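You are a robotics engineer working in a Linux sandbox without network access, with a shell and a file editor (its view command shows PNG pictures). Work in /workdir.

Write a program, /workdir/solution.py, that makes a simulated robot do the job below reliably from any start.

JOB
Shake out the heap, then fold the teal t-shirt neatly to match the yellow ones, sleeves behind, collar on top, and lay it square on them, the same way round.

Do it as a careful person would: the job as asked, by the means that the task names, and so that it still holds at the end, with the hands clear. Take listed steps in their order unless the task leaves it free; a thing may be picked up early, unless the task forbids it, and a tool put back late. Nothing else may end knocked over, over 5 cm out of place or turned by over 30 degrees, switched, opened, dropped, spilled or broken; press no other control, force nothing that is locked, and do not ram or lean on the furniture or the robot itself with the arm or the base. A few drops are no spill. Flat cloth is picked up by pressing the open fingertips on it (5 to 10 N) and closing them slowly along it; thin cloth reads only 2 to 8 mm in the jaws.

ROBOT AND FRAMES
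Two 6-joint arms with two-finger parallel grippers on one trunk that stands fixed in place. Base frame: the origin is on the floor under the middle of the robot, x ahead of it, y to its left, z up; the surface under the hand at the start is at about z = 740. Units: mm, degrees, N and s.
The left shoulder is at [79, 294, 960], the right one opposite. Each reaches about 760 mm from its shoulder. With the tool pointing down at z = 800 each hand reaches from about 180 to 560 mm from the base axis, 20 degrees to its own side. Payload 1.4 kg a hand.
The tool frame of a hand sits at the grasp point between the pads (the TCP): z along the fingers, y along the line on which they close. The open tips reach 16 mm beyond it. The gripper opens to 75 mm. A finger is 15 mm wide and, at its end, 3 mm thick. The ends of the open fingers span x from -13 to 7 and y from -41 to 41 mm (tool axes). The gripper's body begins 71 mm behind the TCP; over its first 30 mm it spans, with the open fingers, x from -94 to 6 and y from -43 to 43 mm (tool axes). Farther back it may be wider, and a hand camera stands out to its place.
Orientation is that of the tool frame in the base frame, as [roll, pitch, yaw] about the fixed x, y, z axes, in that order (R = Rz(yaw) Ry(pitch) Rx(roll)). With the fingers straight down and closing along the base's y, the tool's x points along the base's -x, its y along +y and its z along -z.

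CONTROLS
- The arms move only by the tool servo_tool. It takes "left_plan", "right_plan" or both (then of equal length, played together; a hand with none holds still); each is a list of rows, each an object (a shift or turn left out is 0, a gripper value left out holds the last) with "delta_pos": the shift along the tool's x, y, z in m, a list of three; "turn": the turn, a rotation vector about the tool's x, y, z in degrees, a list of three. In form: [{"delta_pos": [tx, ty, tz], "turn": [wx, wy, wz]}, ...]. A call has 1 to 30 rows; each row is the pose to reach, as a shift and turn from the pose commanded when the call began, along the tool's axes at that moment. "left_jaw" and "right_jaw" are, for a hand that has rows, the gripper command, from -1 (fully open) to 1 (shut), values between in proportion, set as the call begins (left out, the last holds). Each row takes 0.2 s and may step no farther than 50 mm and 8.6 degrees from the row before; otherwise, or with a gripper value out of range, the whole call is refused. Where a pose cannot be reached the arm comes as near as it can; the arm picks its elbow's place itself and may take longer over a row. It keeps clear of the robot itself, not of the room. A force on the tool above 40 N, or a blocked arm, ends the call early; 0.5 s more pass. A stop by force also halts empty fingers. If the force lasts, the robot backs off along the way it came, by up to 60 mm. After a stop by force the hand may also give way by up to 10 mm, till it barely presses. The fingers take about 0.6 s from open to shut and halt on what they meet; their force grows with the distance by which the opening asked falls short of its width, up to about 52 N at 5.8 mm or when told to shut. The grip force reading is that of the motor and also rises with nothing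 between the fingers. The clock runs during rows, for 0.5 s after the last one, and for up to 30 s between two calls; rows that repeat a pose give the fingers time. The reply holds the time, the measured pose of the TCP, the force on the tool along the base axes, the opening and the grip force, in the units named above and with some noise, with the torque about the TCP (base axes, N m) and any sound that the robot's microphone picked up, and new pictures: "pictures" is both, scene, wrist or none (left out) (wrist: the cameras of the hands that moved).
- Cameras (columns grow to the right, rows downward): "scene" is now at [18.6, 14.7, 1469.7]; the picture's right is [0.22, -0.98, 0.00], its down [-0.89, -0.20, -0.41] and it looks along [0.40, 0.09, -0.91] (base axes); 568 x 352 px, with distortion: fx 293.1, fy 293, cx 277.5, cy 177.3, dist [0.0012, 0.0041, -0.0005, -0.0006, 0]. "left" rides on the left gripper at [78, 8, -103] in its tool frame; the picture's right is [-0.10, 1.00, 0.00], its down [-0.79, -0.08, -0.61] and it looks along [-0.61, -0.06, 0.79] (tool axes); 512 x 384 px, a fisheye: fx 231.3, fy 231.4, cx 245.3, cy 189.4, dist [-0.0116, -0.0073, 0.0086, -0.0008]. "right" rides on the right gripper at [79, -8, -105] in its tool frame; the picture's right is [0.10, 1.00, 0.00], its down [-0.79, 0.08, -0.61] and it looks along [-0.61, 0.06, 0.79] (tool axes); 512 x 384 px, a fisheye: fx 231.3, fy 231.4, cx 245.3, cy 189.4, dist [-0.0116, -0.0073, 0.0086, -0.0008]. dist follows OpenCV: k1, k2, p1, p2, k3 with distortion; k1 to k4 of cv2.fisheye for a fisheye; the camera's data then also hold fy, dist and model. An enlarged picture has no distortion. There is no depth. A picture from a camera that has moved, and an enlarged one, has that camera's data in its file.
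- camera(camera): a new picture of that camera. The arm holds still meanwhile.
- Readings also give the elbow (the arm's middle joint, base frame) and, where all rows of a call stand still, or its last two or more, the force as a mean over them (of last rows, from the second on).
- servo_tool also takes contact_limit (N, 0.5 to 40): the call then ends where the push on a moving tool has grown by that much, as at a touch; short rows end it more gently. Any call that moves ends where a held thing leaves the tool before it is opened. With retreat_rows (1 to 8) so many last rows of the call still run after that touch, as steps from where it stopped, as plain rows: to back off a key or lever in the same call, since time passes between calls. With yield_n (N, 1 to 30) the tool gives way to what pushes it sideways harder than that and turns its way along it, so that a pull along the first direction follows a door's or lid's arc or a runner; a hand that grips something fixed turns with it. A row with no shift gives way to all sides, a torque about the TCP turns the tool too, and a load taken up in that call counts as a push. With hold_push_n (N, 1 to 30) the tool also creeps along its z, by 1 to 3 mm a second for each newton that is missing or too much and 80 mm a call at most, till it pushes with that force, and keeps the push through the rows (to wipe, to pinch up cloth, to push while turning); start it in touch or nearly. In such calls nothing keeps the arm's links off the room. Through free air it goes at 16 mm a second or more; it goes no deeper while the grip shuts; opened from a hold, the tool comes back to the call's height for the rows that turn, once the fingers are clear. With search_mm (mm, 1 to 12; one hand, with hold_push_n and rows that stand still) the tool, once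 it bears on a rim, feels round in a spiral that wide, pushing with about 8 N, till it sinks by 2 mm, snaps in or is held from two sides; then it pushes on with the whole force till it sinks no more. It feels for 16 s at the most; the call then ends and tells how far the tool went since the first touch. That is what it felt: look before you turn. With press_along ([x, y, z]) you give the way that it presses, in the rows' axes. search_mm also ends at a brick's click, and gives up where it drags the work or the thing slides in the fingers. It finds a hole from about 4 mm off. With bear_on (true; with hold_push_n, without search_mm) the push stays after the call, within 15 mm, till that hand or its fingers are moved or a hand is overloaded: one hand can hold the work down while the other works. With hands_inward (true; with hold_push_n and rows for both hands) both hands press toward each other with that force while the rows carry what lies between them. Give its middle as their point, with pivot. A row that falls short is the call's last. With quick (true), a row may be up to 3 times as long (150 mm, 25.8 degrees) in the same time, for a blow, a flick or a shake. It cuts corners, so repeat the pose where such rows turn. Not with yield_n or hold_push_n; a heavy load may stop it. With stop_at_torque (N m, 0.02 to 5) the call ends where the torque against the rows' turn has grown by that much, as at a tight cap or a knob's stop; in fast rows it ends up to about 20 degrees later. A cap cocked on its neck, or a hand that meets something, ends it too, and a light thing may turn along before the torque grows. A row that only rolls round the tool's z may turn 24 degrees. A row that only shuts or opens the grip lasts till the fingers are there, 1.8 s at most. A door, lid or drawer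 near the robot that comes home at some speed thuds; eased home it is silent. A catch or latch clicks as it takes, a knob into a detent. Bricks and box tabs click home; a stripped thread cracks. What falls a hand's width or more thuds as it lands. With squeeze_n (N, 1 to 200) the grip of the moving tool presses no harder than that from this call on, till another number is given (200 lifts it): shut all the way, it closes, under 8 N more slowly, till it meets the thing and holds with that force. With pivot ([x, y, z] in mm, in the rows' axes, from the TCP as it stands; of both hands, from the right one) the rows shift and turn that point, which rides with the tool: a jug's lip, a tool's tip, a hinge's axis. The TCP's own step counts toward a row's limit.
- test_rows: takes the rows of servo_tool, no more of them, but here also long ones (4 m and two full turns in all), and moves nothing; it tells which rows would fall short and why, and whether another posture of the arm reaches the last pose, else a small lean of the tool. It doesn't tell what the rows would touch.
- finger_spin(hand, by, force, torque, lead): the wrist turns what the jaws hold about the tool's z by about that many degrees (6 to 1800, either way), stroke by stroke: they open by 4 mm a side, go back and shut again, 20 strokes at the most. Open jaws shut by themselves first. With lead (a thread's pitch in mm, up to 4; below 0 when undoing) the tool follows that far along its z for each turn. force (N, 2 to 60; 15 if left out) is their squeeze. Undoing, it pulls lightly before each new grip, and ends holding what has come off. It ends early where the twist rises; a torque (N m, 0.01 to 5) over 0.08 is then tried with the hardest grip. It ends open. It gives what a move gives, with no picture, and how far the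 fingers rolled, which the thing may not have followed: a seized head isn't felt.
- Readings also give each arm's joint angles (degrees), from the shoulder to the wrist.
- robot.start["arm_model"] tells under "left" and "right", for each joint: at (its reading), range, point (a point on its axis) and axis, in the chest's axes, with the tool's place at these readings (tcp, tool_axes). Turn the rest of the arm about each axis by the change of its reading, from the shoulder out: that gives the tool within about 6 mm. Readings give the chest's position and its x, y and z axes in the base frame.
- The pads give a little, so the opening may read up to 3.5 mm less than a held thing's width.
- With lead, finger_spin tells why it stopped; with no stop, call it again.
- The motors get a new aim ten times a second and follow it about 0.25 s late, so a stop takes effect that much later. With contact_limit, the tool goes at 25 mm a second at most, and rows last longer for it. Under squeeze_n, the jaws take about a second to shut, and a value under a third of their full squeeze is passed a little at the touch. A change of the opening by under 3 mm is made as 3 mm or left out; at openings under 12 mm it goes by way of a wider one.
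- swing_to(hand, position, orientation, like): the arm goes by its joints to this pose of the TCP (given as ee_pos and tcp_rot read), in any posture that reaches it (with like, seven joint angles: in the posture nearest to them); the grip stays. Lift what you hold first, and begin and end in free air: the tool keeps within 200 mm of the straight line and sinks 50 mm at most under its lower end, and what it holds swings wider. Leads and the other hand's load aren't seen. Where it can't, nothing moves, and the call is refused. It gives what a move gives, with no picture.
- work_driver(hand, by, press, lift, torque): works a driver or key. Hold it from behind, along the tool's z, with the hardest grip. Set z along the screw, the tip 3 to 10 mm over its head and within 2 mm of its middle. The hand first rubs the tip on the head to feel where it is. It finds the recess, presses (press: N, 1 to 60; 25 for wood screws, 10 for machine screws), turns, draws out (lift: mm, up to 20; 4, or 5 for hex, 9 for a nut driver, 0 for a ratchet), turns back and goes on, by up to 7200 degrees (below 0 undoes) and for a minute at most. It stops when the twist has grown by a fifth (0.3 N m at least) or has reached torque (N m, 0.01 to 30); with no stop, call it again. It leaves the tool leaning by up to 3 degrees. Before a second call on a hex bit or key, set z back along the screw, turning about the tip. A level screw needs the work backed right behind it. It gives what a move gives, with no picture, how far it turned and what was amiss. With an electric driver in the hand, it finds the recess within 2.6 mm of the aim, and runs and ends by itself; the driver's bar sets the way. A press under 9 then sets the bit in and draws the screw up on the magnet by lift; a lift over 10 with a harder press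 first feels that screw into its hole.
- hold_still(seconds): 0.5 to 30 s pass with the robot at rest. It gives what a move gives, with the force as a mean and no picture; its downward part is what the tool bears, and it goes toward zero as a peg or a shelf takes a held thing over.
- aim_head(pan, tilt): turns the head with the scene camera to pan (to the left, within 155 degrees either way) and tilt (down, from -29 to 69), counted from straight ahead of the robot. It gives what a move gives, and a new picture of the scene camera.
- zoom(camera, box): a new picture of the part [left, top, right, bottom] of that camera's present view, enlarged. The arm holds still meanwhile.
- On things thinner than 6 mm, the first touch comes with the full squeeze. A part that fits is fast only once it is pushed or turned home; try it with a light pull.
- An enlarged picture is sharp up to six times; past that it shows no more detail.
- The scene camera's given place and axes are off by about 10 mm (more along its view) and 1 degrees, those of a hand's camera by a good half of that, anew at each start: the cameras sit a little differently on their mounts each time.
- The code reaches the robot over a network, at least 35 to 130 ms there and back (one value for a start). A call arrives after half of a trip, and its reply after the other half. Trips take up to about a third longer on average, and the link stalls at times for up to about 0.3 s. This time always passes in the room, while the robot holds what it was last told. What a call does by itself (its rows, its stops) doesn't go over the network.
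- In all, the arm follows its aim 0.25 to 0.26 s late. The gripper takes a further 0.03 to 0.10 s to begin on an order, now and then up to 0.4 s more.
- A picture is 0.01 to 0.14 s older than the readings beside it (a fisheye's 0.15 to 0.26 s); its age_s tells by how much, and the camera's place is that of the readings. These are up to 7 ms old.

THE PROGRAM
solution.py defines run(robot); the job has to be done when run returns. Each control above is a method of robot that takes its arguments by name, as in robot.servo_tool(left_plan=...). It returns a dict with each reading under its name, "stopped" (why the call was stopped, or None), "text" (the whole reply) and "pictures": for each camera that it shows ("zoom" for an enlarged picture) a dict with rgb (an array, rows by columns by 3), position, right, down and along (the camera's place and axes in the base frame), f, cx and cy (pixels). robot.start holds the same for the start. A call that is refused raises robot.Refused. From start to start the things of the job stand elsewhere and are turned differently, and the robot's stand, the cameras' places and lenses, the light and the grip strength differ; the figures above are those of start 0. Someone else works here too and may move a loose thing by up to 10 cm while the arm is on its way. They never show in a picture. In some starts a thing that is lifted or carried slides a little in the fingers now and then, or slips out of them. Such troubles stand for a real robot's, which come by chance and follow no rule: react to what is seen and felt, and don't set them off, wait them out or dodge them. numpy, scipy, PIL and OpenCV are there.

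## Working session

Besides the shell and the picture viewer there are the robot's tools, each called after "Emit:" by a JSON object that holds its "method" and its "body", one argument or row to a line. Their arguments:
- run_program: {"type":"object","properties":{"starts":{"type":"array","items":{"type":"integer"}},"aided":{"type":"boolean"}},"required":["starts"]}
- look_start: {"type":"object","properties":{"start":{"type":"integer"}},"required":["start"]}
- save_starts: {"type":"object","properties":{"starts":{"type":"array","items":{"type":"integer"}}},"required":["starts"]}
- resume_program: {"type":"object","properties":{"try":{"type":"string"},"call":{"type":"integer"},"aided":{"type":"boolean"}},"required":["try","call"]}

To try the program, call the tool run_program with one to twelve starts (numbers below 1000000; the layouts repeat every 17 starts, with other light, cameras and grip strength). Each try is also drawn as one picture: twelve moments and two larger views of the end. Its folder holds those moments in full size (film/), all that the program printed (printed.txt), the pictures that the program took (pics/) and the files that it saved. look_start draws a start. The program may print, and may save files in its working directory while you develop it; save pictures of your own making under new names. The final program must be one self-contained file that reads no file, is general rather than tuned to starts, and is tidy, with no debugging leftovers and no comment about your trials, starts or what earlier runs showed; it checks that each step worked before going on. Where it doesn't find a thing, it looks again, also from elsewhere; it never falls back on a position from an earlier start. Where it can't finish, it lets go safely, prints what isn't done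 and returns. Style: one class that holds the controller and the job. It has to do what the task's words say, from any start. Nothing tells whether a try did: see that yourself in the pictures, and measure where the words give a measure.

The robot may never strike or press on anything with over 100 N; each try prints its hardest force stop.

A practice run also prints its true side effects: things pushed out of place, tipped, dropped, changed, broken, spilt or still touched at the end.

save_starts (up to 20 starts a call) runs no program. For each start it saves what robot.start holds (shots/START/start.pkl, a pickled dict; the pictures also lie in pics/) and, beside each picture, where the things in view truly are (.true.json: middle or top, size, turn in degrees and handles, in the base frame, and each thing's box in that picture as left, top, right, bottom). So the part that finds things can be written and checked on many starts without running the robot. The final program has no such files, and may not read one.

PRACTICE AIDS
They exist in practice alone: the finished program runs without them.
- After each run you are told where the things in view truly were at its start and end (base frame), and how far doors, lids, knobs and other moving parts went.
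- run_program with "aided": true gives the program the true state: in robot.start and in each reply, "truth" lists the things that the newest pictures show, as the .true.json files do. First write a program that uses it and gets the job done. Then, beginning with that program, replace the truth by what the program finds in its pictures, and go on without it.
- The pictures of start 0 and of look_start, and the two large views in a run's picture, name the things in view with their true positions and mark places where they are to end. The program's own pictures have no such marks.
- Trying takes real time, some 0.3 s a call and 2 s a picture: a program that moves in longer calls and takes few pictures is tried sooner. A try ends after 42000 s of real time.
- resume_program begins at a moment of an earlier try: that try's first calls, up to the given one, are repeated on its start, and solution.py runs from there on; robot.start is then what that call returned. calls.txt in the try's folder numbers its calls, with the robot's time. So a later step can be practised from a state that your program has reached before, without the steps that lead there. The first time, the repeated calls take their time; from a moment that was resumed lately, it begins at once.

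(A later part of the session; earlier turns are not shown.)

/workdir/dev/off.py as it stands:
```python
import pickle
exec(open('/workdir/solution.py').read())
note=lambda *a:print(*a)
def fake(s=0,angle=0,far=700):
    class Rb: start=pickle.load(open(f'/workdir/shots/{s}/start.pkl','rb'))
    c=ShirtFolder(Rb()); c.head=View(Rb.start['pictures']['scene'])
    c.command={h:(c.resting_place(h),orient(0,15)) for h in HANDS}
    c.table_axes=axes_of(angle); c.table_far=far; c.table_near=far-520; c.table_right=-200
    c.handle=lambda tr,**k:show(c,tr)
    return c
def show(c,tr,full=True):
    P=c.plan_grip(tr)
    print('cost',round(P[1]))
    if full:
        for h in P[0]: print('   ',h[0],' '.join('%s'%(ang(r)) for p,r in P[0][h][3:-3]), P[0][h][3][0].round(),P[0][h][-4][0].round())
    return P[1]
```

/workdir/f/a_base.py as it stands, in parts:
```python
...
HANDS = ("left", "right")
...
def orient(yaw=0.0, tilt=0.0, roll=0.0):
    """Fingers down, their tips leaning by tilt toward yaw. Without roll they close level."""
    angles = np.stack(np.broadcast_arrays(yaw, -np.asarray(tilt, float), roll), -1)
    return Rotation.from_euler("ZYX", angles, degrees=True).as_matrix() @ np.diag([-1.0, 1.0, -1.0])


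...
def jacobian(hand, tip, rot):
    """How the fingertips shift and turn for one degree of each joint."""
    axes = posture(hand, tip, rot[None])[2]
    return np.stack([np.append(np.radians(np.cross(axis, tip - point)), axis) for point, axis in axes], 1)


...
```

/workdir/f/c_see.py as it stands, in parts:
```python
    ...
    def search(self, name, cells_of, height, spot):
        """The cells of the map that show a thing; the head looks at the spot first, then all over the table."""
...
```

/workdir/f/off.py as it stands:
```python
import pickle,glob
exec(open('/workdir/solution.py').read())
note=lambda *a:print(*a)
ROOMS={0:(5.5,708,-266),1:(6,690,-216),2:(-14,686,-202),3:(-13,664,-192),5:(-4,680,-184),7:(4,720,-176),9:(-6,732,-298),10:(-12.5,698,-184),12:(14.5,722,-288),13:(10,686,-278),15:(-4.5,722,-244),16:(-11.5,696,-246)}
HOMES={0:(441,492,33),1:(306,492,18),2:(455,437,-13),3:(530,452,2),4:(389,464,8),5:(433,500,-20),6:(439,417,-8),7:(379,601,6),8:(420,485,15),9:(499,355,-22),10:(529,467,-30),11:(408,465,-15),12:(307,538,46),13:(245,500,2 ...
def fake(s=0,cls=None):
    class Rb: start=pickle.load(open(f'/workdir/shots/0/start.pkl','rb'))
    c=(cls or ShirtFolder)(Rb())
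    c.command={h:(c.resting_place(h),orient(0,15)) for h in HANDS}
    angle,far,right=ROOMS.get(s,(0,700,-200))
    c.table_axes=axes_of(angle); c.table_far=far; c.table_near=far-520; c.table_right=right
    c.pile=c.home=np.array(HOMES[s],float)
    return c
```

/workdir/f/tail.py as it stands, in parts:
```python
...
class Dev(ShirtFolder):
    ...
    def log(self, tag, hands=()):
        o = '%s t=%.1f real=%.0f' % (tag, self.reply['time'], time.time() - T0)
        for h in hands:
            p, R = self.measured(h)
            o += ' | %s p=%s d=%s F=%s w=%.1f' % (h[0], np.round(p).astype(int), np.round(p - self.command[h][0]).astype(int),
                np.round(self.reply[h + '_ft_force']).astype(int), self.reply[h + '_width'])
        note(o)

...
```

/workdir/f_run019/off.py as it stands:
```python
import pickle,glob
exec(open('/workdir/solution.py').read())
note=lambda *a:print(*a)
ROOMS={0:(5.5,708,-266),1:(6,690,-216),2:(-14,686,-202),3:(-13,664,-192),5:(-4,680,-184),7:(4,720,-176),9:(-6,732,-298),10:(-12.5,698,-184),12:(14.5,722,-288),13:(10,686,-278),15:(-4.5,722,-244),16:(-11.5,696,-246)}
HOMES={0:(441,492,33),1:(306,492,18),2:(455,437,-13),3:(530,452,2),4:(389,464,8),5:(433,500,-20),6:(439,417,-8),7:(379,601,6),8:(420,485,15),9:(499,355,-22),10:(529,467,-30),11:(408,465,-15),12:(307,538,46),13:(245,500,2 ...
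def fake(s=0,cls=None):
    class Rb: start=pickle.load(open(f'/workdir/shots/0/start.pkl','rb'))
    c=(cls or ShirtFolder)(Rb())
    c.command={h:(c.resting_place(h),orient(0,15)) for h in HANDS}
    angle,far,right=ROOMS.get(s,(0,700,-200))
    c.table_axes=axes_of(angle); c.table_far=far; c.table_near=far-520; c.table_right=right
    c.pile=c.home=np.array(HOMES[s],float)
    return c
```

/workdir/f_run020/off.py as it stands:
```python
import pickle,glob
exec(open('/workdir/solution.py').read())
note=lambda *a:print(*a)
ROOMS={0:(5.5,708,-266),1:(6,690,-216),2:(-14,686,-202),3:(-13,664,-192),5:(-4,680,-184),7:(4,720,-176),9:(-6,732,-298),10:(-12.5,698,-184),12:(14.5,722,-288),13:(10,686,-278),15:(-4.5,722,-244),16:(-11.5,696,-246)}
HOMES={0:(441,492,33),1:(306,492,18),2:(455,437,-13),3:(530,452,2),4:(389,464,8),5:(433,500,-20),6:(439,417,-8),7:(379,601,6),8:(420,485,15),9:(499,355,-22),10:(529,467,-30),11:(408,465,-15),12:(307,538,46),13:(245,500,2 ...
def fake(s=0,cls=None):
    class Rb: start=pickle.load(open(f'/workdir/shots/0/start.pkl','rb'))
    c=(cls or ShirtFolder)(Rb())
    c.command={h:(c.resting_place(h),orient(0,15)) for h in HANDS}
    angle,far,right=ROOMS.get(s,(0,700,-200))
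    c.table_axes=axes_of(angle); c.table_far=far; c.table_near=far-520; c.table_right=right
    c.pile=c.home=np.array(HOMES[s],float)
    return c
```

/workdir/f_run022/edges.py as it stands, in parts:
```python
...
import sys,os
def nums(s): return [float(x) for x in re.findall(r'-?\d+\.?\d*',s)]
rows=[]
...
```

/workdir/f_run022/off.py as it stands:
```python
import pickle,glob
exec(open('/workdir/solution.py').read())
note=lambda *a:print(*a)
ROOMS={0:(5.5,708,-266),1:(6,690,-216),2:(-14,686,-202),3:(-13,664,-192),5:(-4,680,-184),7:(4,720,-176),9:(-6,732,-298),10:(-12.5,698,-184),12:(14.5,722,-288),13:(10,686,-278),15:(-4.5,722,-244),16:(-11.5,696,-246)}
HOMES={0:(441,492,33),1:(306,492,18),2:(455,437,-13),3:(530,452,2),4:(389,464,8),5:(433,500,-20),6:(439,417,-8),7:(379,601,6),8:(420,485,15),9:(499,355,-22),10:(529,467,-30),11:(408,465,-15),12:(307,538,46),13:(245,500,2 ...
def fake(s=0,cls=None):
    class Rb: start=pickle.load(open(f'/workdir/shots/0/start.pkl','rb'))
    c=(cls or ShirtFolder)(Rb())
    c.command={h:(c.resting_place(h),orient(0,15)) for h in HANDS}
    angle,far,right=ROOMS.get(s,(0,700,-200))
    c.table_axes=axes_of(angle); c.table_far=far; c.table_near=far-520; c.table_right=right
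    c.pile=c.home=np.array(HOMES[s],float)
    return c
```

```bash
cd /workdir; cut -c1-330 runs/022_start2043/log.txt | head -70
```

```text
PILE [529.6 447.8   1.9] [([530.0, 452.0], 2.0), ([542.0, 461.0], -1.0)]
SEE 1 share 0.99 t=16 real=36 [(1.0, 748.0, [[237, 215], [165, -110], [485, -269], [594, 224]])]
SEE 2 share 0.99 t=17 real=41 [(1.0, 748.0, [[237, 215], [165, -110], [485, -269], [594, 224]])]
  FIT [411.5   5.1 -12.5  -0.3  -0.3] print gaps 0.5 1.0 [] [1, 0, 1, 1, 1, 1]
  plan 60 l -102/5/0 -102/5/0 -102/5/0 -102/5/10 -80/5/10 -57/5/10 -35/10/0 -35/5/0 -35/0/0 -35/0/0 -35/0/0 -35/-5/0 -35/0/0 -35/5/0 -35/5/0 | r -92/-20/0 -92/-20/0 -92/-20/0 -92/-15/0 -80/-5/10 -57/5/30 -45/15/50 -45/15/40 -35/10/30 -35/5/20 -35/5/10 -35/5/0 -35/5/0 -35/10/0 -35/10/0
OP halve {'left': array([450.7, 149.6, 740. ]), 'right': array([ 386. , -142.4,  740. ])} {'left': '-102/5/0', 'right': '-92/-20/0'}
  aim l [-0.4  3.3 -1.8  1.7  0.6  2. ] q [-0.   0.3 -0.1  0.4 -1.2 -1.7] shift [-0.4  3.3 -1.8]
  aim r [-0.8 -5.7 -2.4 -1.4  1.4 -0.3] q [-0.2  0.2 -0.2  1.1  1.   0.1] shift [-0.8 -5.7 -2.4]
  held t=34.4 real=389 | l p=[451 148 743] d=[ 0  2 -1] F=[-2  0  1] w=2.9 | r p=[ 391 -131  745] d=[4 6 1] F=[ 2  0 -1] w=2.9
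  carried t=37.2 real=462 | l p=[ 457  144 1011] d=[  5  -5 -11] F=[ 5 -1  0] w=2.6 | r p=[ 388 -139 1017] d=[ 0  1 -5] F=[ 0 -1 -3] w=2.9
  carried t=45.3 real=613 | l p=[259 -41 755] d=[ 7 -2  4] F=[-3  8  1] w=2.6 | r p=[ 508 -199  756] d=[0 8 6] F=[-10  -1   0] w=2.6
SEE 3 share 0.51 t=51 real=661 [(0.54, 766.0, [[360, 123], [620, -48], [594, -148], [295, 69]])]
  FIT [ 382.3 -134.8   52.7   -0.1   -0.8] print gaps 6.3 19.0 [223.6 215.5] [0, 35, 20, 29, 5, 6]
PILE [529.3 447.8   2. ] [([530.0, 452.0], 2.0), ([542.0, 461.0], -1.0)]
SLIDE to [445.  255.2   9. ]
  plan 2 l -38/5/0 -36/0/0 -34/0/0 -32/0/0 -30/0/0 -30/5/0 -30/10/0 -30/10/0
PILE [442.9 263.8   7.7] [([442.0, 265.0], 8.0), ([452.0, 272.0], 5.0)]
SEE 4 share 0.51 t=73 real=707 [(0.54, 766.0, [[360, 123], [620, -48], [594, -148], [295, 69]])]
  FIT [ 382.4 -134.9   52.7   -0.1   -0.7] print gaps 6.4 20.0 [223.6 215.6] [0, 35, 20, 29, 5, 6]
  plan 85 r 53/35/0 53/30/10 53/30/20 53/30/30 43/30/40 24/30/50 5/35/60 15/35/50 25/30/40 25/30/30 23/30/30 19/30/30 15/30/30 12/30/30 11/30/40 1/30/40 1/25/30 1/25/20 | l 53/-10/0 53/-5/0 53/-5/-10 53/0/-20 43/5/-30 34/10/-40 35/20/-40 35/10/-30 25/0/-30 25/0/-30 23/0/-20 19/0/-10 15/0/0 12/0/0 11/0/0 11/5/0 11/10/0 11/10/0
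OP lay_on_pile {'right': array([315.8, -58.4, 741. ]), 'left': array([415.3,  72.3, 741. ])} {'right': '53/35/0', 'left': '53/-10/0'}
  aim r None q [-0.2  0.2 -0.2  1.1  1.   0.1] shift [ 0.2 -6.2 -2.6]
  aim l None q [-0.   0.3 -0.1  0.4 -1.2 -1.7] shift [ 0.2  3.1 -3.1]
  held t=90.1 real=1017 | r p=[330 -36 755] d=[15 16 10] F=[0 0 0] w=6.2 | l p=[417  64 747] d=[ 2 -6  1] F=[ 8 -3  0] w=6.0
  carried t=96.1 real=1243 | r p=[ 265  313 1113] d=[-1 -8 -4] F=[ -4 -12  -7] w=5.5 | l p=[ 415  382 1110] d=[-11  -5  -5] F=[-6 -5 -7] w=5.2
  carried t=101.2 real=1414 | r p=[377  90 958] d=[-1  3 -8] F=[7 6 1] w=5.2 | l p=[523 150 969] d=[-11   0   3] F=[-13   0  -5] w=5.2
  carried t=106.4 real=1558 | r p=[346 326 816] d=[ 6  0 19] F=[ 0 -1  3] w=5.2 | l p=[511 343 806] d=[-3 -8 12] F=[ 0 -1  3] w=4.9
SEE 5 share 0.26 t=114 real=1621 [(0.3, 836.0, [[516, 297], [527, 240], [443, 287], [446, 240]])]
JUDGE ["the t-shirt is not the pile's size", "the t-shirt's chest is not smooth"] edges [[-97.0, 108.0], [-100.0, 102.0]] extremes [[-109.0, 116.0], [-101.0, 105.0]] pile [442.9 263.8   7.7]
LAID centre [-6  2 12] top 54.0 neck [111   4   1] corners [78 21] [ 81 -37] [ 4 22] [  0 -25] open 0.3
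SEE 6 share 0.29 t=116 real=1626 [(0.3, 836.0, [[516, 297], [527, 240], [443, 287], [446, 240]])]
SEE 7 share 0.29 t=117 real=1629 [(0.3, 836.0, [[516, 297], [527, 240], [443, 287], [446, 240]])]
  plan 13 l 40/0/0 50/0/-10 60/0/-20 70/0/-40 70/-5/-60
  plan 49 r 60/60/0 60/65/0 60/60/-10 60/60/-20 60/65/-30
  plan 16 l 30/15/0 40/10/-10 50/5/-30 50/0/-50 60/-10/-60
  plan 279 r 40/60/0 40/65/0 50/60/-10 60/60/-20 60/65/-30
OP draw_out {'left': array([580.3, 207.7, 740. ])} {'left': '30/15/0'}
  aim l [-6.1  6.9 -2.4 -0.4  1.5 -0.7] q [0.6 0.1 0.2 1.  0.6 1.1] shift [-6.1  6.9 -2.4]
LETGO
SEE 8 share 0.25 t=150 real=1870 [(0.3, 836.0, [[496, 309], [508, 254], [424, 297], [429, 249]])]
JUDGE ["the t-shirt is off the pile's edges", "the t-shirt is not the pile's size", "the t-shirt's chest is not smooth"] edges [[-114.0, 88.0], [-88.0, 113.0]] extremes [[-129.0, 94.0], [-90.0, 116.0]] pile [442.9 263.8   7.7]
LAID centre [-4  1 12] top 54.0 neck [113   1   0] corners [79 21] [ 81 -36] [ 6 21] [  2 -27] open 0.3
SEE 9 share 0.29 t=152 real=1875 [(0.3, 836.0, [[496, 309], [508, 254], [424, 297], [429, 249]])]
SEE 10 share 0.29 t=153 real=1878 [(0.3, 836.0, [[496, 309], [508, 254], [424, 297], [429, 249]])]
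  plan 12 l 50/0/0 60/0/-10 60/0/-20 70/0/-40 70/-5/-60
  plan 227 r 60/60/0 60/65/0 60/60/-10 60/60/-20 60/65/-30
  plan 13 l 50/10/0 60/5/-10 70/0/-20 70/-5/-40 70/-5/-60
  plan 46 r 50/60/0 60/60/-10 60/60/-10 60/60/-20 60/65/-30
OP draw_out {'left': array([557.1, 218.7, 782. ])} {'left': '50/10/0'}
  aim l [ 5.  -0.6  0.7  0.8  1.9 -0.9] q [-0.1  0.2 -0.3  0.4 -0.3  0.8] shift [ 5.  -0.6  0.7]
LETGO
SEE 11 share 0.25 t=184 real=2139 [(0.3, 836.0, [[474, 321], [486, 266], [401, 309], [407, 261]])]
JUDGE ["the t-shirt is off the pile's edges", "the t-shirt is not the pile's size", 'the collar is not square in the middle'] edges [[-135.0, 67.0], [-74.0, 128.0]] extremes [[-149.0, 75.0], [-76.0, 132.0]] pile [442.9 263.8   7.7]
LAID centre [-4  0 12] top 54.0 neck [114  -1   0] corners [79 21] [ 81 -36] [ 5 21] [  2 -27] open 0.3
  plan 1583 l -152/-25/-10 -162/-35/-20 -152/-35/-10 -152/-35/-10 -152/-35/-10 -152/-35/-10 -132/-25/-10 -112/-20/-10 -92/-25/-10
  plan 59 l 8/5/0 8/20/0 8/40/0 8/45/0 8/45/0 8/40/0 8/25/0 8/20/0 8/20/0
  plan 25 l 88/20/-30 88/15/-30 98/10/-40 98/5/-40 98/5/-40 98/5/-40 98/5/-20 98/10/-10 98/10/-10
  push [  0.   0. 100.   0.] cost 35 opening 0 98/10/-40
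  pushing err [-0.2  0.5 -0.1] t=188.7 real=2146 | l p=[277 242 791] d=[-11  -1  -2] F=[0 2 3] w=0.0
  pushing err [-0.1  0.5 -0.5] t=190.0 real=2148 | l p=[284 242 753] d=[-4  0 -1] F=[0 1 5] w=0.0
  pushing err [-0.1  0.4 -0.5] t=190.8 real=2149 | l p=[287 242 754] d=[-1 -1  1] F=[0 2 4] w=0.0
  pushing err [-0.1  0.5 -0.7] t=191.9 real=2158 | l p=[305 250 751] d=[-9  5 -3] F=[-5 -2  5] w=0.0
SHORT stopped in row 4 (left hand): the force on the tool passed its limit at 51 N (the readings are from after the stop); the commanded pose is now the measured one []
   at t=193.6 real=2177 | l p=[322 252 747] d=[0 0 0] F=[-5  0  4] w=0.0
LETGO
  plan 1570 l -152/-25/-10 -162/-35/-20 -152/-35/-10 -152/-35/-10 -152/-35/-10 -152/-35/-10 -132/-25/-10 -112/-20/-10 -92/-25/-10
  plan 65 l 8/5/0 8/20/0 8/40/0 8/45/0 8/45/0 8/40/0 8/25/0 8/20/0 8/20/0
  plan 23 l 88/20/-30 88/15/-30 98/10/-40 98/5/-40 98/5/-40 98/5/-40 98/5/-20 98/10/-10 98/10/-10
  push [  0.   0. 100.   0.] cost 33 opening 0 98/10/-40
  pushing err [-0.2  0.6 -0.1] t=202.8 real=2213 | l p=[269 246 785] d=[-19   4  -8] F=[1 1 1] w=0.0
```

```bash
cd /workdir; for d in runs/02[0-2]_start*; do awk -v D=$d '/OP lay_on_pile/{f=1;n=0;print D} f&&/aim r/{sub(/.*q /,"");printf "   q %s\n",$0} f&&/held/{print "  ",$0} f&&/carried/{n++; if(n==3) print "  ",$0} f&&/JUDGE/{print "   ",$0} f&&/LAID/{print "   ",$0;f=0}' $d/log.txt; done | sed -e 's/t=[0-9.]* real=[0-9]*//' -e 's/F=\[[^]]*\]//g' -e 's/corners.*//' -e 's/pile \[.*//' | cut -c1-170 | head -150
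```

```text
runs/020_start0
   q   aim r [ 4.  -9.3 -7.9]
     held  | r p=[318 -38 753] d=[6 4 2]  w=6.5 | l p=[404  62 746] d=[ 1 -8  2]  w=8.5
     carried  | r p=[436  89 965] d=[ 2  4 -5]  w=6.0 | l p=[559 160 965] d=[-9 -2  3]  w=8.0
    JUDGE [] edges [[-104.0, 108.0], [-103.0, 96.0]] extremes [[-105.0, 116.0], [-106.0, 97.0]] 
    LAID centre [-12 -16  11] top 38.0 neck [95 12  5] 
runs/020_start10
   q   aim r [ 0.6  2.7 -0.7]
     held  | r p=[320 -49 747] d=[ 9 10  3]  w=6.4 | l p=[408  72 745] d=[-4 -3  1]  w=6.4
     carried  | r p=[393  88 957] d=[ 7  5 -6]  w=5.4 | l p=[533 151 968] d=[-11  -1   4]  w=6.2
    JUDGE [] edges [[-109.0, 109.0], [-105.0, 99.0]] extremes [[-115.0, 118.0], [-106.0, 101.0]] 
    LAID centre [-8 -3 10] top 43.0 neck [113  -3   1] 
runs/020_start13
   q   aim r None
     held  | r p=[321 -21 760] d=[12 21 13]  w=4.6 | l p=[404  73 746] d=[ 1 -4 -1]  w=6.1
     carried  | r p=[426  83 956] d=[  1   4 -10]  w=4.4 | l p=[555 161 968] d=[-8 -2  2]  w=5.2
    JUDGE [] edges [[-93.0, 113.0], [-100.0, 98.0]] extremes [[-104.0, 124.0], [-104.0, 104.0]] 
    LAID centre [ 5 -1 10] top 34.0 neck [119  15  -2] 
runs/020_start14
   q   aim r None
     held  | r p=[325 -44 752] d=[ 6 11  7]  w=6.4 | l p=[410  69 750] d=[ 1 -4  0]  w=5.8
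     carried  | r p=[435  85 963] d=[ 3  7 -1]  w=6.4 | l p=[546 182 971] d=[-11  -2   2]  w=5.4
    JUDGE [] edges [[-112.0, 100.0], [-106.0, 96.0]] extremes [[-117.0, 113.0], [-114.0, 98.0]] 
    LAID centre [-16  16  10] top 35.0 neck [102  21   1] 
runs/020_start16
   q   aim r None
     held  | r p=[321 -36 761] d=[17 23 17]  w=6.2 | l p=[394  67 746] d=[-3 -2  2]  w=5.5
     carried  | r p=[408  69 955] d=[ 2  4 -8]  w=5.5 | l p=[543 145 965] d=[-8  0  2]  w=5.5
    JUDGE [] edges [[-105.0, 106.0], [-103.0, 100.0]] extremes [[-108.0, 120.0], [-105.0, 104.0]] 
    LAID centre [-6 -2 12] top 43.0 neck [103   4   4] 
runs/020_start3
   q   aim r [ 4.4 -5.1 -7.2]
     held  | r p=[326 -44 755] d=[10  5  5]  w=5.9 | l p=[413  62 746] d=[ 6 -7  5]  w=5.3
     carried  | r p=[400  93 963] d=[ 4  4 -7]  w=5.6 | l p=[530 147 963] d=[-9  0  3]  w=5.0
    JUDGE [] edges [[-109.0, 103.0], [-101.0, 94.0]] extremes [[-116.0, 114.0], [-102.0, 97.0]] 
    LAID centre [-11 -12  10] top 37.0 neck [99  0 10] 
runs/020_start4
   q   aim r [0.6 7.8 5.2]
     held  | r p=[310 -62 739] d=[2 7 1]  w=4.1 | l p=[405  70 743] d=[-2 -4  2]  w=6.3
     carried  | r p=[416  60 947] d=[ 0  5 -9]  w=3.6 | l p=[549 165 963] d=[-7  0  3]  w=6.1
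    JUDGE [] edges [[-97.0, 115.0], [-102.0, 94.0]] extremes [[-108.0, 124.0], [-108.0, 97.0]] 
    LAID centre [ 2 -2 11] top 34.0 neck [119   7  -4] 
runs/020_start6
   q   aim r None
     held  | r p=[308 -51 754] d=[ 6 11  6]  w=4.8 | l p=[388  63 749] d=[-2 -3  3]  w=4.8
     carried  | r p=[356  89 956] d=[ -2   2 -10]  w=4.5 | l p=[508 142 966] d=[-7  1  1]  w=4.5
    JUDGE [] edges [[-98.0, 113.0], [-96.0, 97.0]] extremes [[-103.0, 118.0], [-100.0, 101.0]] 
    LAID centre [-4  7 11] top 39.0 neck [110   5   1] 
runs/020_start8
   q   aim r [ -4.8 -10.3  -4.8]
     held  | r p=[311 -46 752] d=[3 1 4]  w=5.0 | l p=[392  78 743] d=[-1 -4  0]  w=5.5
     carried  | r p=[395  87 957] d=[  1   6 -10]  w=4.6 | l p=[526 153 964] d=[-10   1   2]  w=5.2
    JUDGE [] edges [[-98.0, 117.0], [-96.0, 102.0]] extremes [[-103.0, 125.0], [-98.0, 107.0]] 
    LAID centre [  0 -10  12] top 41.0 neck [117  -2  -1] 
runs/020_start9
   q   aim r [1.6 1.9 1.8]
     held  | r p=[322 -59 747] d=[11  6  5]  w=4.2 | l p=[415  62 752] d=[  7 -10   8]  w=4.8
     carried  | r p=[373 107 953] d=[ 4  6 -7]  w=3.8 | l p=[528 150 967] d=[-11   0   5]  w=4.5
    JUDGE [] edges [[-106.0, 116.0], [-96.0, 91.0]] extremes [[-111.0, 122.0], [-97.0, 96.0]] 
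    LAID centre [  2 -10  11] top 38.0 neck [122 -10  -8] 
runs/021_start1021
   q [ 0.4 -0.2  0.3 -1.5  1.   0.8] shift [3.7 3.1 3.1]
     held  | r p=[311 -55 742] d=[3 9 2]  w=3.8 | l p=[416  57 744] d=[ 5 -9  2]  w=6.8
     carried  | r p=[339 295 796] d=[-1  0  9]  w=3.6 | l p=[491 337 790] d=[ -8 -10  -2]  w=6.1
    JUDGE [] edges [[-112.0, 94.0], [-95.0, 102.0]] extremes [[-118.0, 101.0], [-97.0, 104.0]] 
    LAID centre [-21   5  12] top 46.0 neck [89  6 10] 
runs/021_start1022
   q [ 0.   0.4 -0.5  1.5  0.2 -2.1] shift [-1.5 -4.2 -3.2]
     held  | r p=[332 -41 755] d=[11 14  9]  w=6.6 | l p=[417  65 748] d=[-4 -2  0]  w=6.4
     carried  | r p=[336 317 811] d=[ 2 -2 12]  w=6.2 | l p=[497 332 802] d=[-5 -8  8]  w=6.2
     held  | l p=[347 156 789] d=[ 0 -5  5]  w=1.8
     held  | l p=[472 153 743] d=[ 5 -5  1]  w=2.0
   q [ 0.5 -0.  -0.2  0.5  2.4 -1.2] shift [ 1.7 -4.4  1.8]
     held  | l p=[374 182 743] d=[-4  0 -1]  w=2.0 | r p=[ 336 -228  743] d=[-4  4  2]  w=2.9
   q [ 0.9  0.2  0.1 -0.4  4.3 -0.7] shift [ 3.1 -2.2 -4. ]
     held  | l p=[400 217 743] d=[ 1 -2 -1]  w=3.8 | r p=[530   0 750] d=[1 3 4]  w=3.5
   q [ 0.4  0.8 -0.1  1.9  2.6 -0.8] shift [ 0.3 -5.3 -7.7]
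     held  | l p=[260 -31 747] d=[ 0 -2  2]  w=3.4 | r p=[536  -7 750] d=[4 2 0]  w=3.5
runs/021_start1025
   q [-0.5  0.4 -0.1  1.2 -0.6 -3.2] shift [-1.3 -5.6 -3.9]
     held  | r p=[326 -42 755] d=[11 12  8]  w=4.5 | l p=[422  70 746] d=[ 2 -6  1]  w=4.9
     carried  | r p=[321 320 813] d=[-2 -2 14]  w=4.1 | l p=[491 331 793] d=[ -7 -10  -1]  w=4.7
    JUDGE [] edges [[-111.0, 106.0], [-97.0, 95.0]] extremes [[-113.0, 113.0], [-100.0, 98.0]] 
    LAID centre [-9 -4 12] top 37.0 neck [107  -3   4] 
runs/021_start1027
   q [-0.  -0.1  0.2 -2.  -1.6 -4.4] shift [3.8 6.  3.4]
     held  | r p=[309 -53 740] d=[7 4 0]  w=4.9 | l p=[388  74 746] d=[ 0 -4  2]  w=7.6
     carried  | r p=[343 284 799] d=[ 1 -2 10]  w=4.6 | l p=[488 339 806] d=[ 2 -6 13]  w=7.0
    JUDGE [] edges [[-107.0, 104.0], [-89.0, 112.0]] extremes [[-127.0, 118.0], [-91.0, 116.0]] 
    LAID centre [-13  15   8] top 33.0 neck [101   3   5] 
runs/021_start1029
   q [ 0.1  0.   0.  -0.5  0.8 -1.5] shift [ 3.3 -0.9  0.7]
     held  | r p=[316 -48 747] d=[11  8  5]  w=4.4 | l p=[402  64 754] d=[ 3 -3  5]  w=5.2
     carried  | r p=[367 344 804] d=[-1 -2 12]  w=4.2 | l p=[544 344 804] d=[-5 -5  9]  w=5.0
    JUDGE [] edges [[-108.0, 106.0], [-102.0, 99.0]] extremes [[-111.0, 116.0], [-104.0, 103.0]] 
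    LAID centre [-6 -7 11] top 35.0 neck [112  -7   1] 
runs/021_start1032
   q [ 0.2  0.7  0.1  1.6  2.7 -2.2] shift [ -0.4 -13.1  -7.7]
     held  | r p=[328 -14 762] d=[11 22 11]  w=4.4 | l p=[414  77 746] d=[ 0 -4  1]  w=7.0
     carried  | r p=[349 319 821] d=[ 3  0 15]  w=4.1 | l p=[507 365 804] d=[-4 -3 11]  w=6.7
    JUDGE [] edges [[-101.0, 108.0], [-107.0, 96.0]] extremes [[-120.0, 116.0], [-114.0, 99.0]] 
    LAID centre [-9 -5 12] top 38.0 neck [106   4   1] 
runs/021_start1034
   q [ 0.1  0.3 -0.3  0.2  0.  -4.3] shift [ 1.8 -1.6 -0.9]
     held  | r p=[316 -49 750] d=[ 9 12  6]  w=4.8 | l p=[405  68 746] d=[ 4 -5  1]  w=6.4
     carried  | r p=[325 293 812] d=[ 1  3 17]  w=4.6 | l p=[474 369 805] d=[ 0 -6 11]  w=6.2
    JUDGE [] edges [[-112.0, 105.0], [-115.0, 101.0]] extremes [[-117.0, 113.0], [-124.0, 103.0]] 
    LAID centre [-14  -3   9] top 38.0 neck [107  -4   1] 
runs/021_start1035
   q [ 0.1 -0.2  0.1 -0.9  0.2 -2.3] shift [3.6 1.2 2.3]
     held  | r p=[324 -49 747] d=[9 9 6]  w=6.1 | l p=[422  61 746] d=[ 2 -6  2]  w=5.4
     carried  | r p=[358 316 802] d=[ 3 -3 13]  w=4.8 | l p=[516 339 801] d=[ -8 -10   7]  w=5.1
    JUDGE [] edges [[-108.0, 99.0], [-99.0, 102.0]] extremes [[-122.0, 106.0], [-100.0, 106.0]] 
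    LAID centre [-14   0  12] top 39.0 neck [99 -8  4] 
runs/021_start1036
   q [-0.1  0.8 -0.4  2.   1.1 -4.9] shift [ -0.2 -10.6  -7. ]
     held  | r p=[325 -34 759] d=[16 15  9]  w=4.8 | l p=[394  74 744] d=[ 4 -5  0]  w=4.3
     carried  | r p=[356 325 820] d=[-3 -1 13]  w=4.5 | l p=[521 336 801] d=[-4 -8  8]  w=4.2
    JUDGE [] edges [[-105.0, 95.0], [-94.0, 110.0]] extremes [[-122.0, 111.0], [-97.0, 127.0]] 
    LAID centre [-4  5 12] top 46.0 neck [113 -20   1] 
runs/021_start11
   q [-0.4  0.2  0.   0.6 -0.  -1. ] shift [-0.2 -4.4 -2.5]
     held  | r p=[325 -43 754] d=[15  9  8]  w=6.4 | l p=[403  68 750] d=[ 0 -4  0]  w=4.9
     carried  | r p=[340 338 813] d=[ 3 -2 17]  w=4.9 | l p=[513 329 810] d=[ -1 -10  13]  w=4.8
    JUDGE [] edges [[-102.0, 105.0], [-96.0, 104.0]] extremes [[-104.0, 112.0], [-103.0, 107.0]] 
    LAID centre [-5 -2 12] top 44.0 neck [111   4   1] 
runs/021_start33
   q [-0.4  0.9 -0.6  2.8 -0.6 -3.6] shift [-4.7 -7.6 -7.1]
     held  | r p=[331 -41 761] d=[12 17 10]  w=5.6 | l p=[400  64 746] d=[-1 -3  2]  w=4.9
     carried  | r p=[354 308 820] d=[ 2  4 15]  w=5.2 | l p=[508 340 805] d=[ 2 -5 13]  w=4.9
    JUDGE [] edges [[-110.0, 103.0], [-107.0, 101.0]] extremes [[-121.0, 108.0], [-115.0, 102.0]] 
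    LAID centre [-12   1  12] top 46.0 neck [106  -8   1] 
runs/022_start2040
   q [-0.5  0.5 -0.2  1.9  0.4 -3.1] shift [-0.7 -9.8 -5.4]
     held  | r p=[327 -30 759] d=[13 18 11]  w=6.5 | l p=[411  71 746] d=[-1 -4  1]  w=8.7
     carried  | r p=[377 337 822] d=[ 3  0 19]  w=5.1 | l p=[545 337 800] d=[-6 -6  6]  w=7.6
    JUDGE [] edges [[-100.0, 110.0], [-98.0, 97.0]] extremes [[-109.0, 120.0], [-99.0, 100.0]] 
    LAID centre [-2 -1 12] top 41.0 neck [113   6   0] 
runs/022_start2042
   q [ 0.   0.2 -0.4  1.2  0.2 -1.8] shift [-0.7 -3.  -1.6]
     held  | r p=[332 -41 755] d=[12 15 10]  w=6.5 | l p=[421  62 747] d=[ 1 -5  2]  w=5.3
     carried  | r p=[343 320 814] d=[ 1  2 18]  w=4.9 | l p=[505 331 801] d=[-5 -5  8]  w=4.9
    JUDGE [] edges [[-107.0, 101.0], [-101.0, 101.0]] extremes [[-118.0, 110.0], [-102.0, 102.0]] 
    LAID centre [-8 -1 11] top 37.0 neck [106   7   1] 
runs/022_start2043
   q [-0.2  0.2 -0.2  1.1  1.   0.1] shift [ 0.2 -6.2 -2.6]
     held  | r p=[330 -36 755] d=[15 16 10]  w=6.2 | l p=[417  64 747] d=[ 2 -6  1]  w=6.0
     carried  | r p=[346 326 816] d=[ 6  0 19]  w=5.2 | l p=[511 343 806] d=[-3 -8 12]  w=4.9
    JUDGE ["the t-shirt is not the pile's size", "the t-shirt's chest is not smooth"] edges [[-97.0, 108.0], [-100.0, 102.0]] extremes [[-109.0, 116.0], [-101.0, 105.0]] 
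    LAID centre [-6  2 12] top 54.0 neck [111   4   1] 
```

```bash
cd /workdir; python3 - <<'E'
import glob,cv2,numpy as np
ims=[]
for d in sorted(glob.glob('runs/02[12]_start*')):
    f=sorted(glob.glob(d+'/*laid*'))
    if f:
        im=cv2.imread(f[0]); im=cv2.resize(im,(300,330)); cv2.putText(im,d[5:],(4,14),0,0.5,(255,255,255),1); ims.append(im)
while len(ims)%6: ims.append(ims[0]*0)
cv2.imwrite('m1.png',np.vstack([np.hstack(ims[i:i+6]) for i in range(0,len(ims),6)]))
E
```

```text
(no output)
```

View /workdir/m1.png

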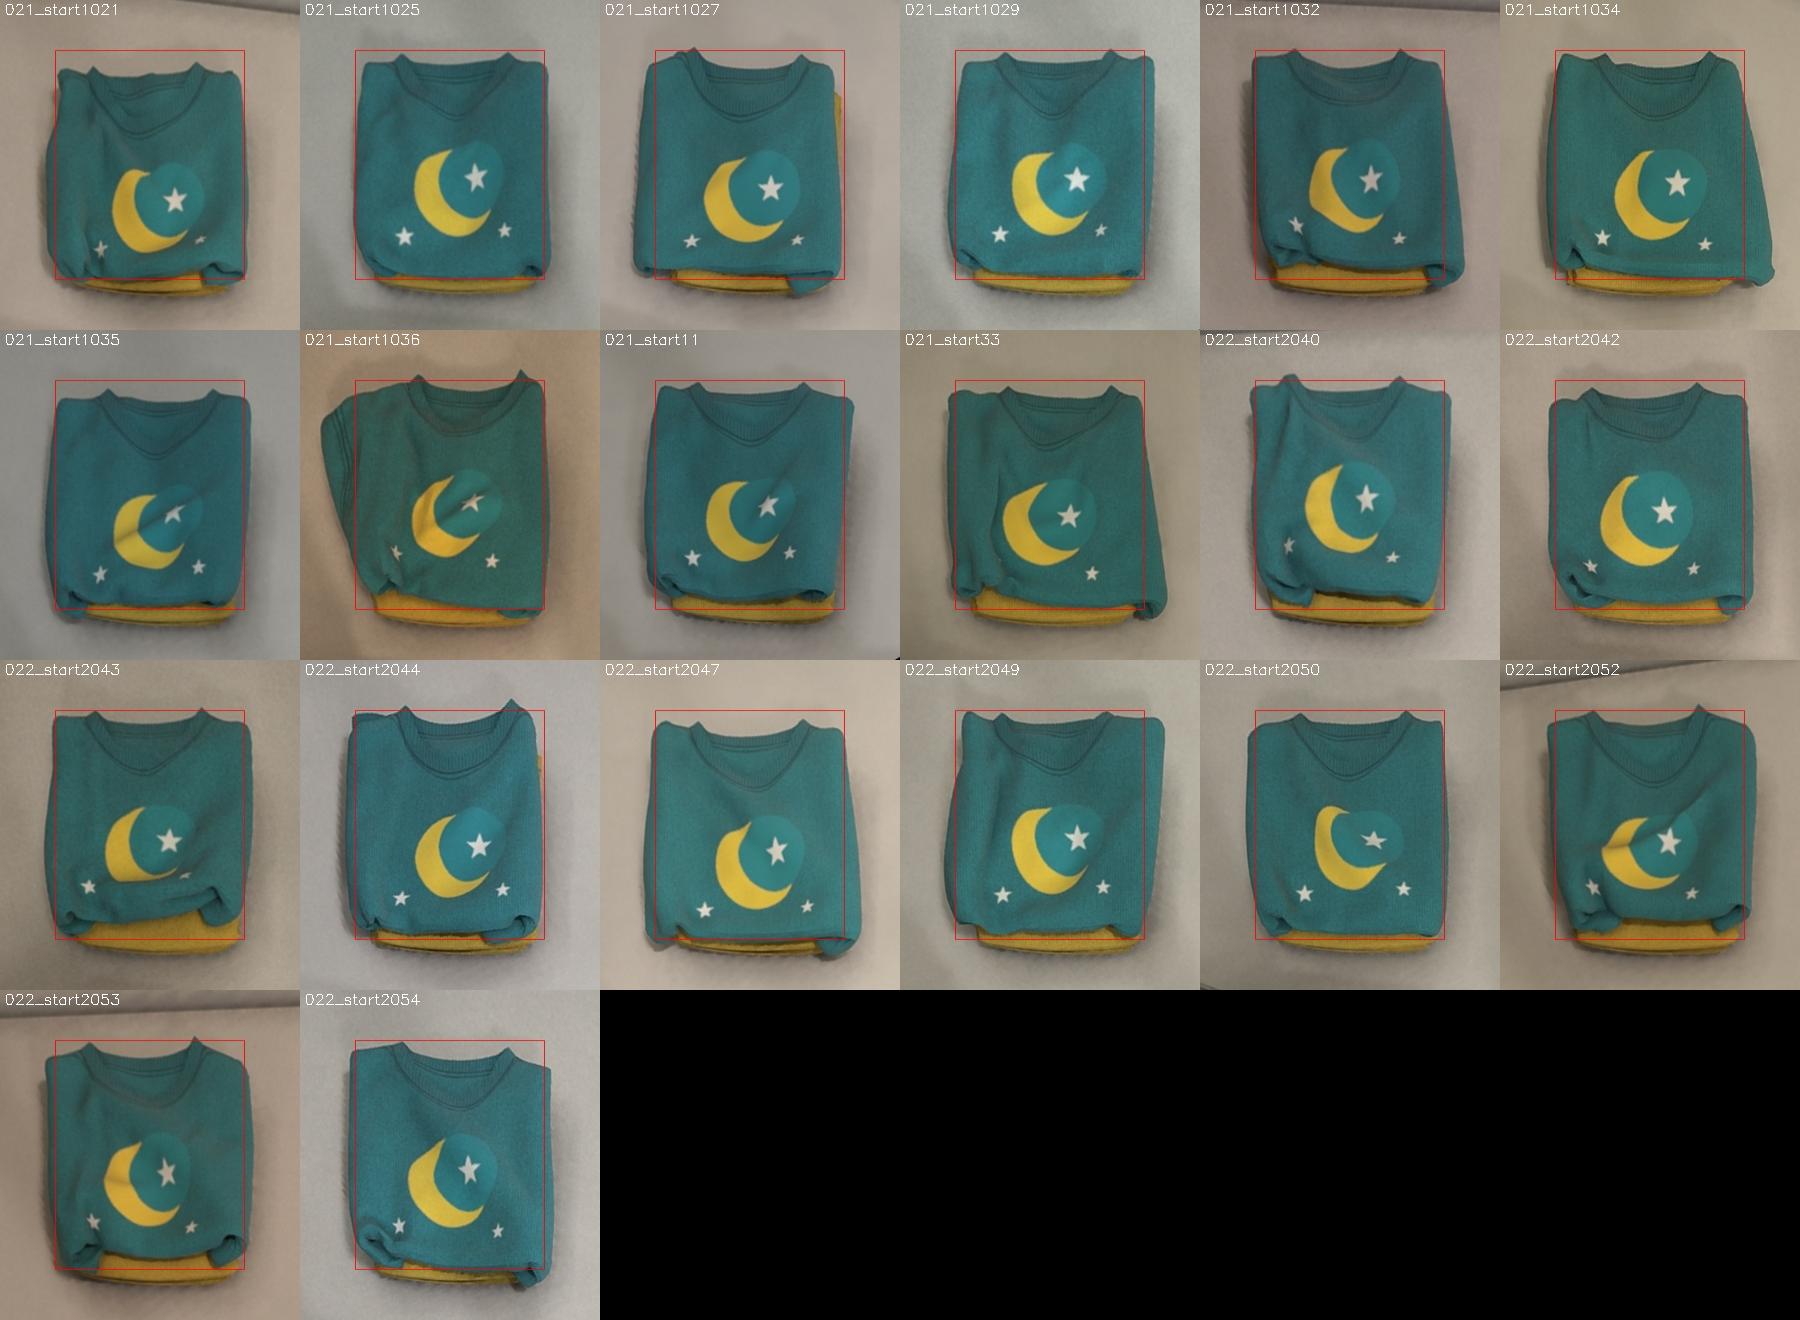

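```bash
cd /workdir/f; cat > o17.py <<'E'
exec(open('off.py').read())
num=lambda s:np.array(re.findall(r'-?\d+\.?\d*',s),float)
rows=[]
for fn in sorted(glob.glob('../runs/02[12]_start*/log.txt')):
    L=open(fn).read().splitlines()
    for i,l in enumerate(L):
        if l.startswith('OP lay_on_pile') or l.startswith('OP halve'):
            held=[x for x in L[i+1:i+6] if 'held' in x]
            if not held: continue
            for h in HANDS:
                p=num(re.search(r"'%s': array\((.*?)\)"%h,l).group(1)); o=num(re.search(r"'%s': '(.*?)'"%h,l).group(1).replace('/',' '))
                a=[x for x in L[i+1:i+3] if 'aim '+h[0] in x][0]
                q=num(a.split(' q ')[1].split('shift')[0]); sh=num(a.split('shift')[1])
                m=re.search(r'\| %s p=\[(.*?)\] d=\[(.*?)\]'%h[0],held[0]); z=num(m.group(1))[2]; d=num(m.group(2))
                J=jacobian(h,p,orient(*o))
                rows.append((l.split()[1],h,z-p[2],J[2]*q,sh[2],o[1],d,fn))
for op in ('halve','lay_on_pile'):
  for h in HANDS:
    R=[r for r in rows if r[0]==op and r[1]==h]
    y=np.array([r[2] for r in R]); X=np.array([[1,-r[3][1]-r[3][2],-r[3][3],-r[3][4]-r[3][5]] for r in R])
    c=np.linalg.lstsq(X,y,rcond=None)[0]
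    X1=np.array([[1,-r[4]] for r in R]); c1=np.linalg.lstsq(X1,y,rcond=None)[0]
    print(op,h,len(R),c.round(2),(y-X@c).std().round(2),'spread',X.std(0),'| single',c1,(y-X1@c1).std().round(2))
E
python3 o17.py
```

```text
halve left 21 [2.  0.9 0.8 1.1] 0.91 spread [0.  1.4 0.1 0.5] | single [1.8 0.7] 0.95
halve right 21 [2.2 1.1 1.6 1. ] 0.57 spread [0.  2.1 0.5 1.2] | single [2.  1.1] 0.96
lay_on_pile left 21 [ 3.9  0.8 -0.2  1.2] 0.88 spread [0.  1.4 0.3 1.5] | single [3.5 1.1] 0.97
lay_on_pile right 21 [8.2 0.9 2.1 0.9] 1.31 spread [0.  1.5 2.8 0.2] | single [7.7 1.8] 1.57
```

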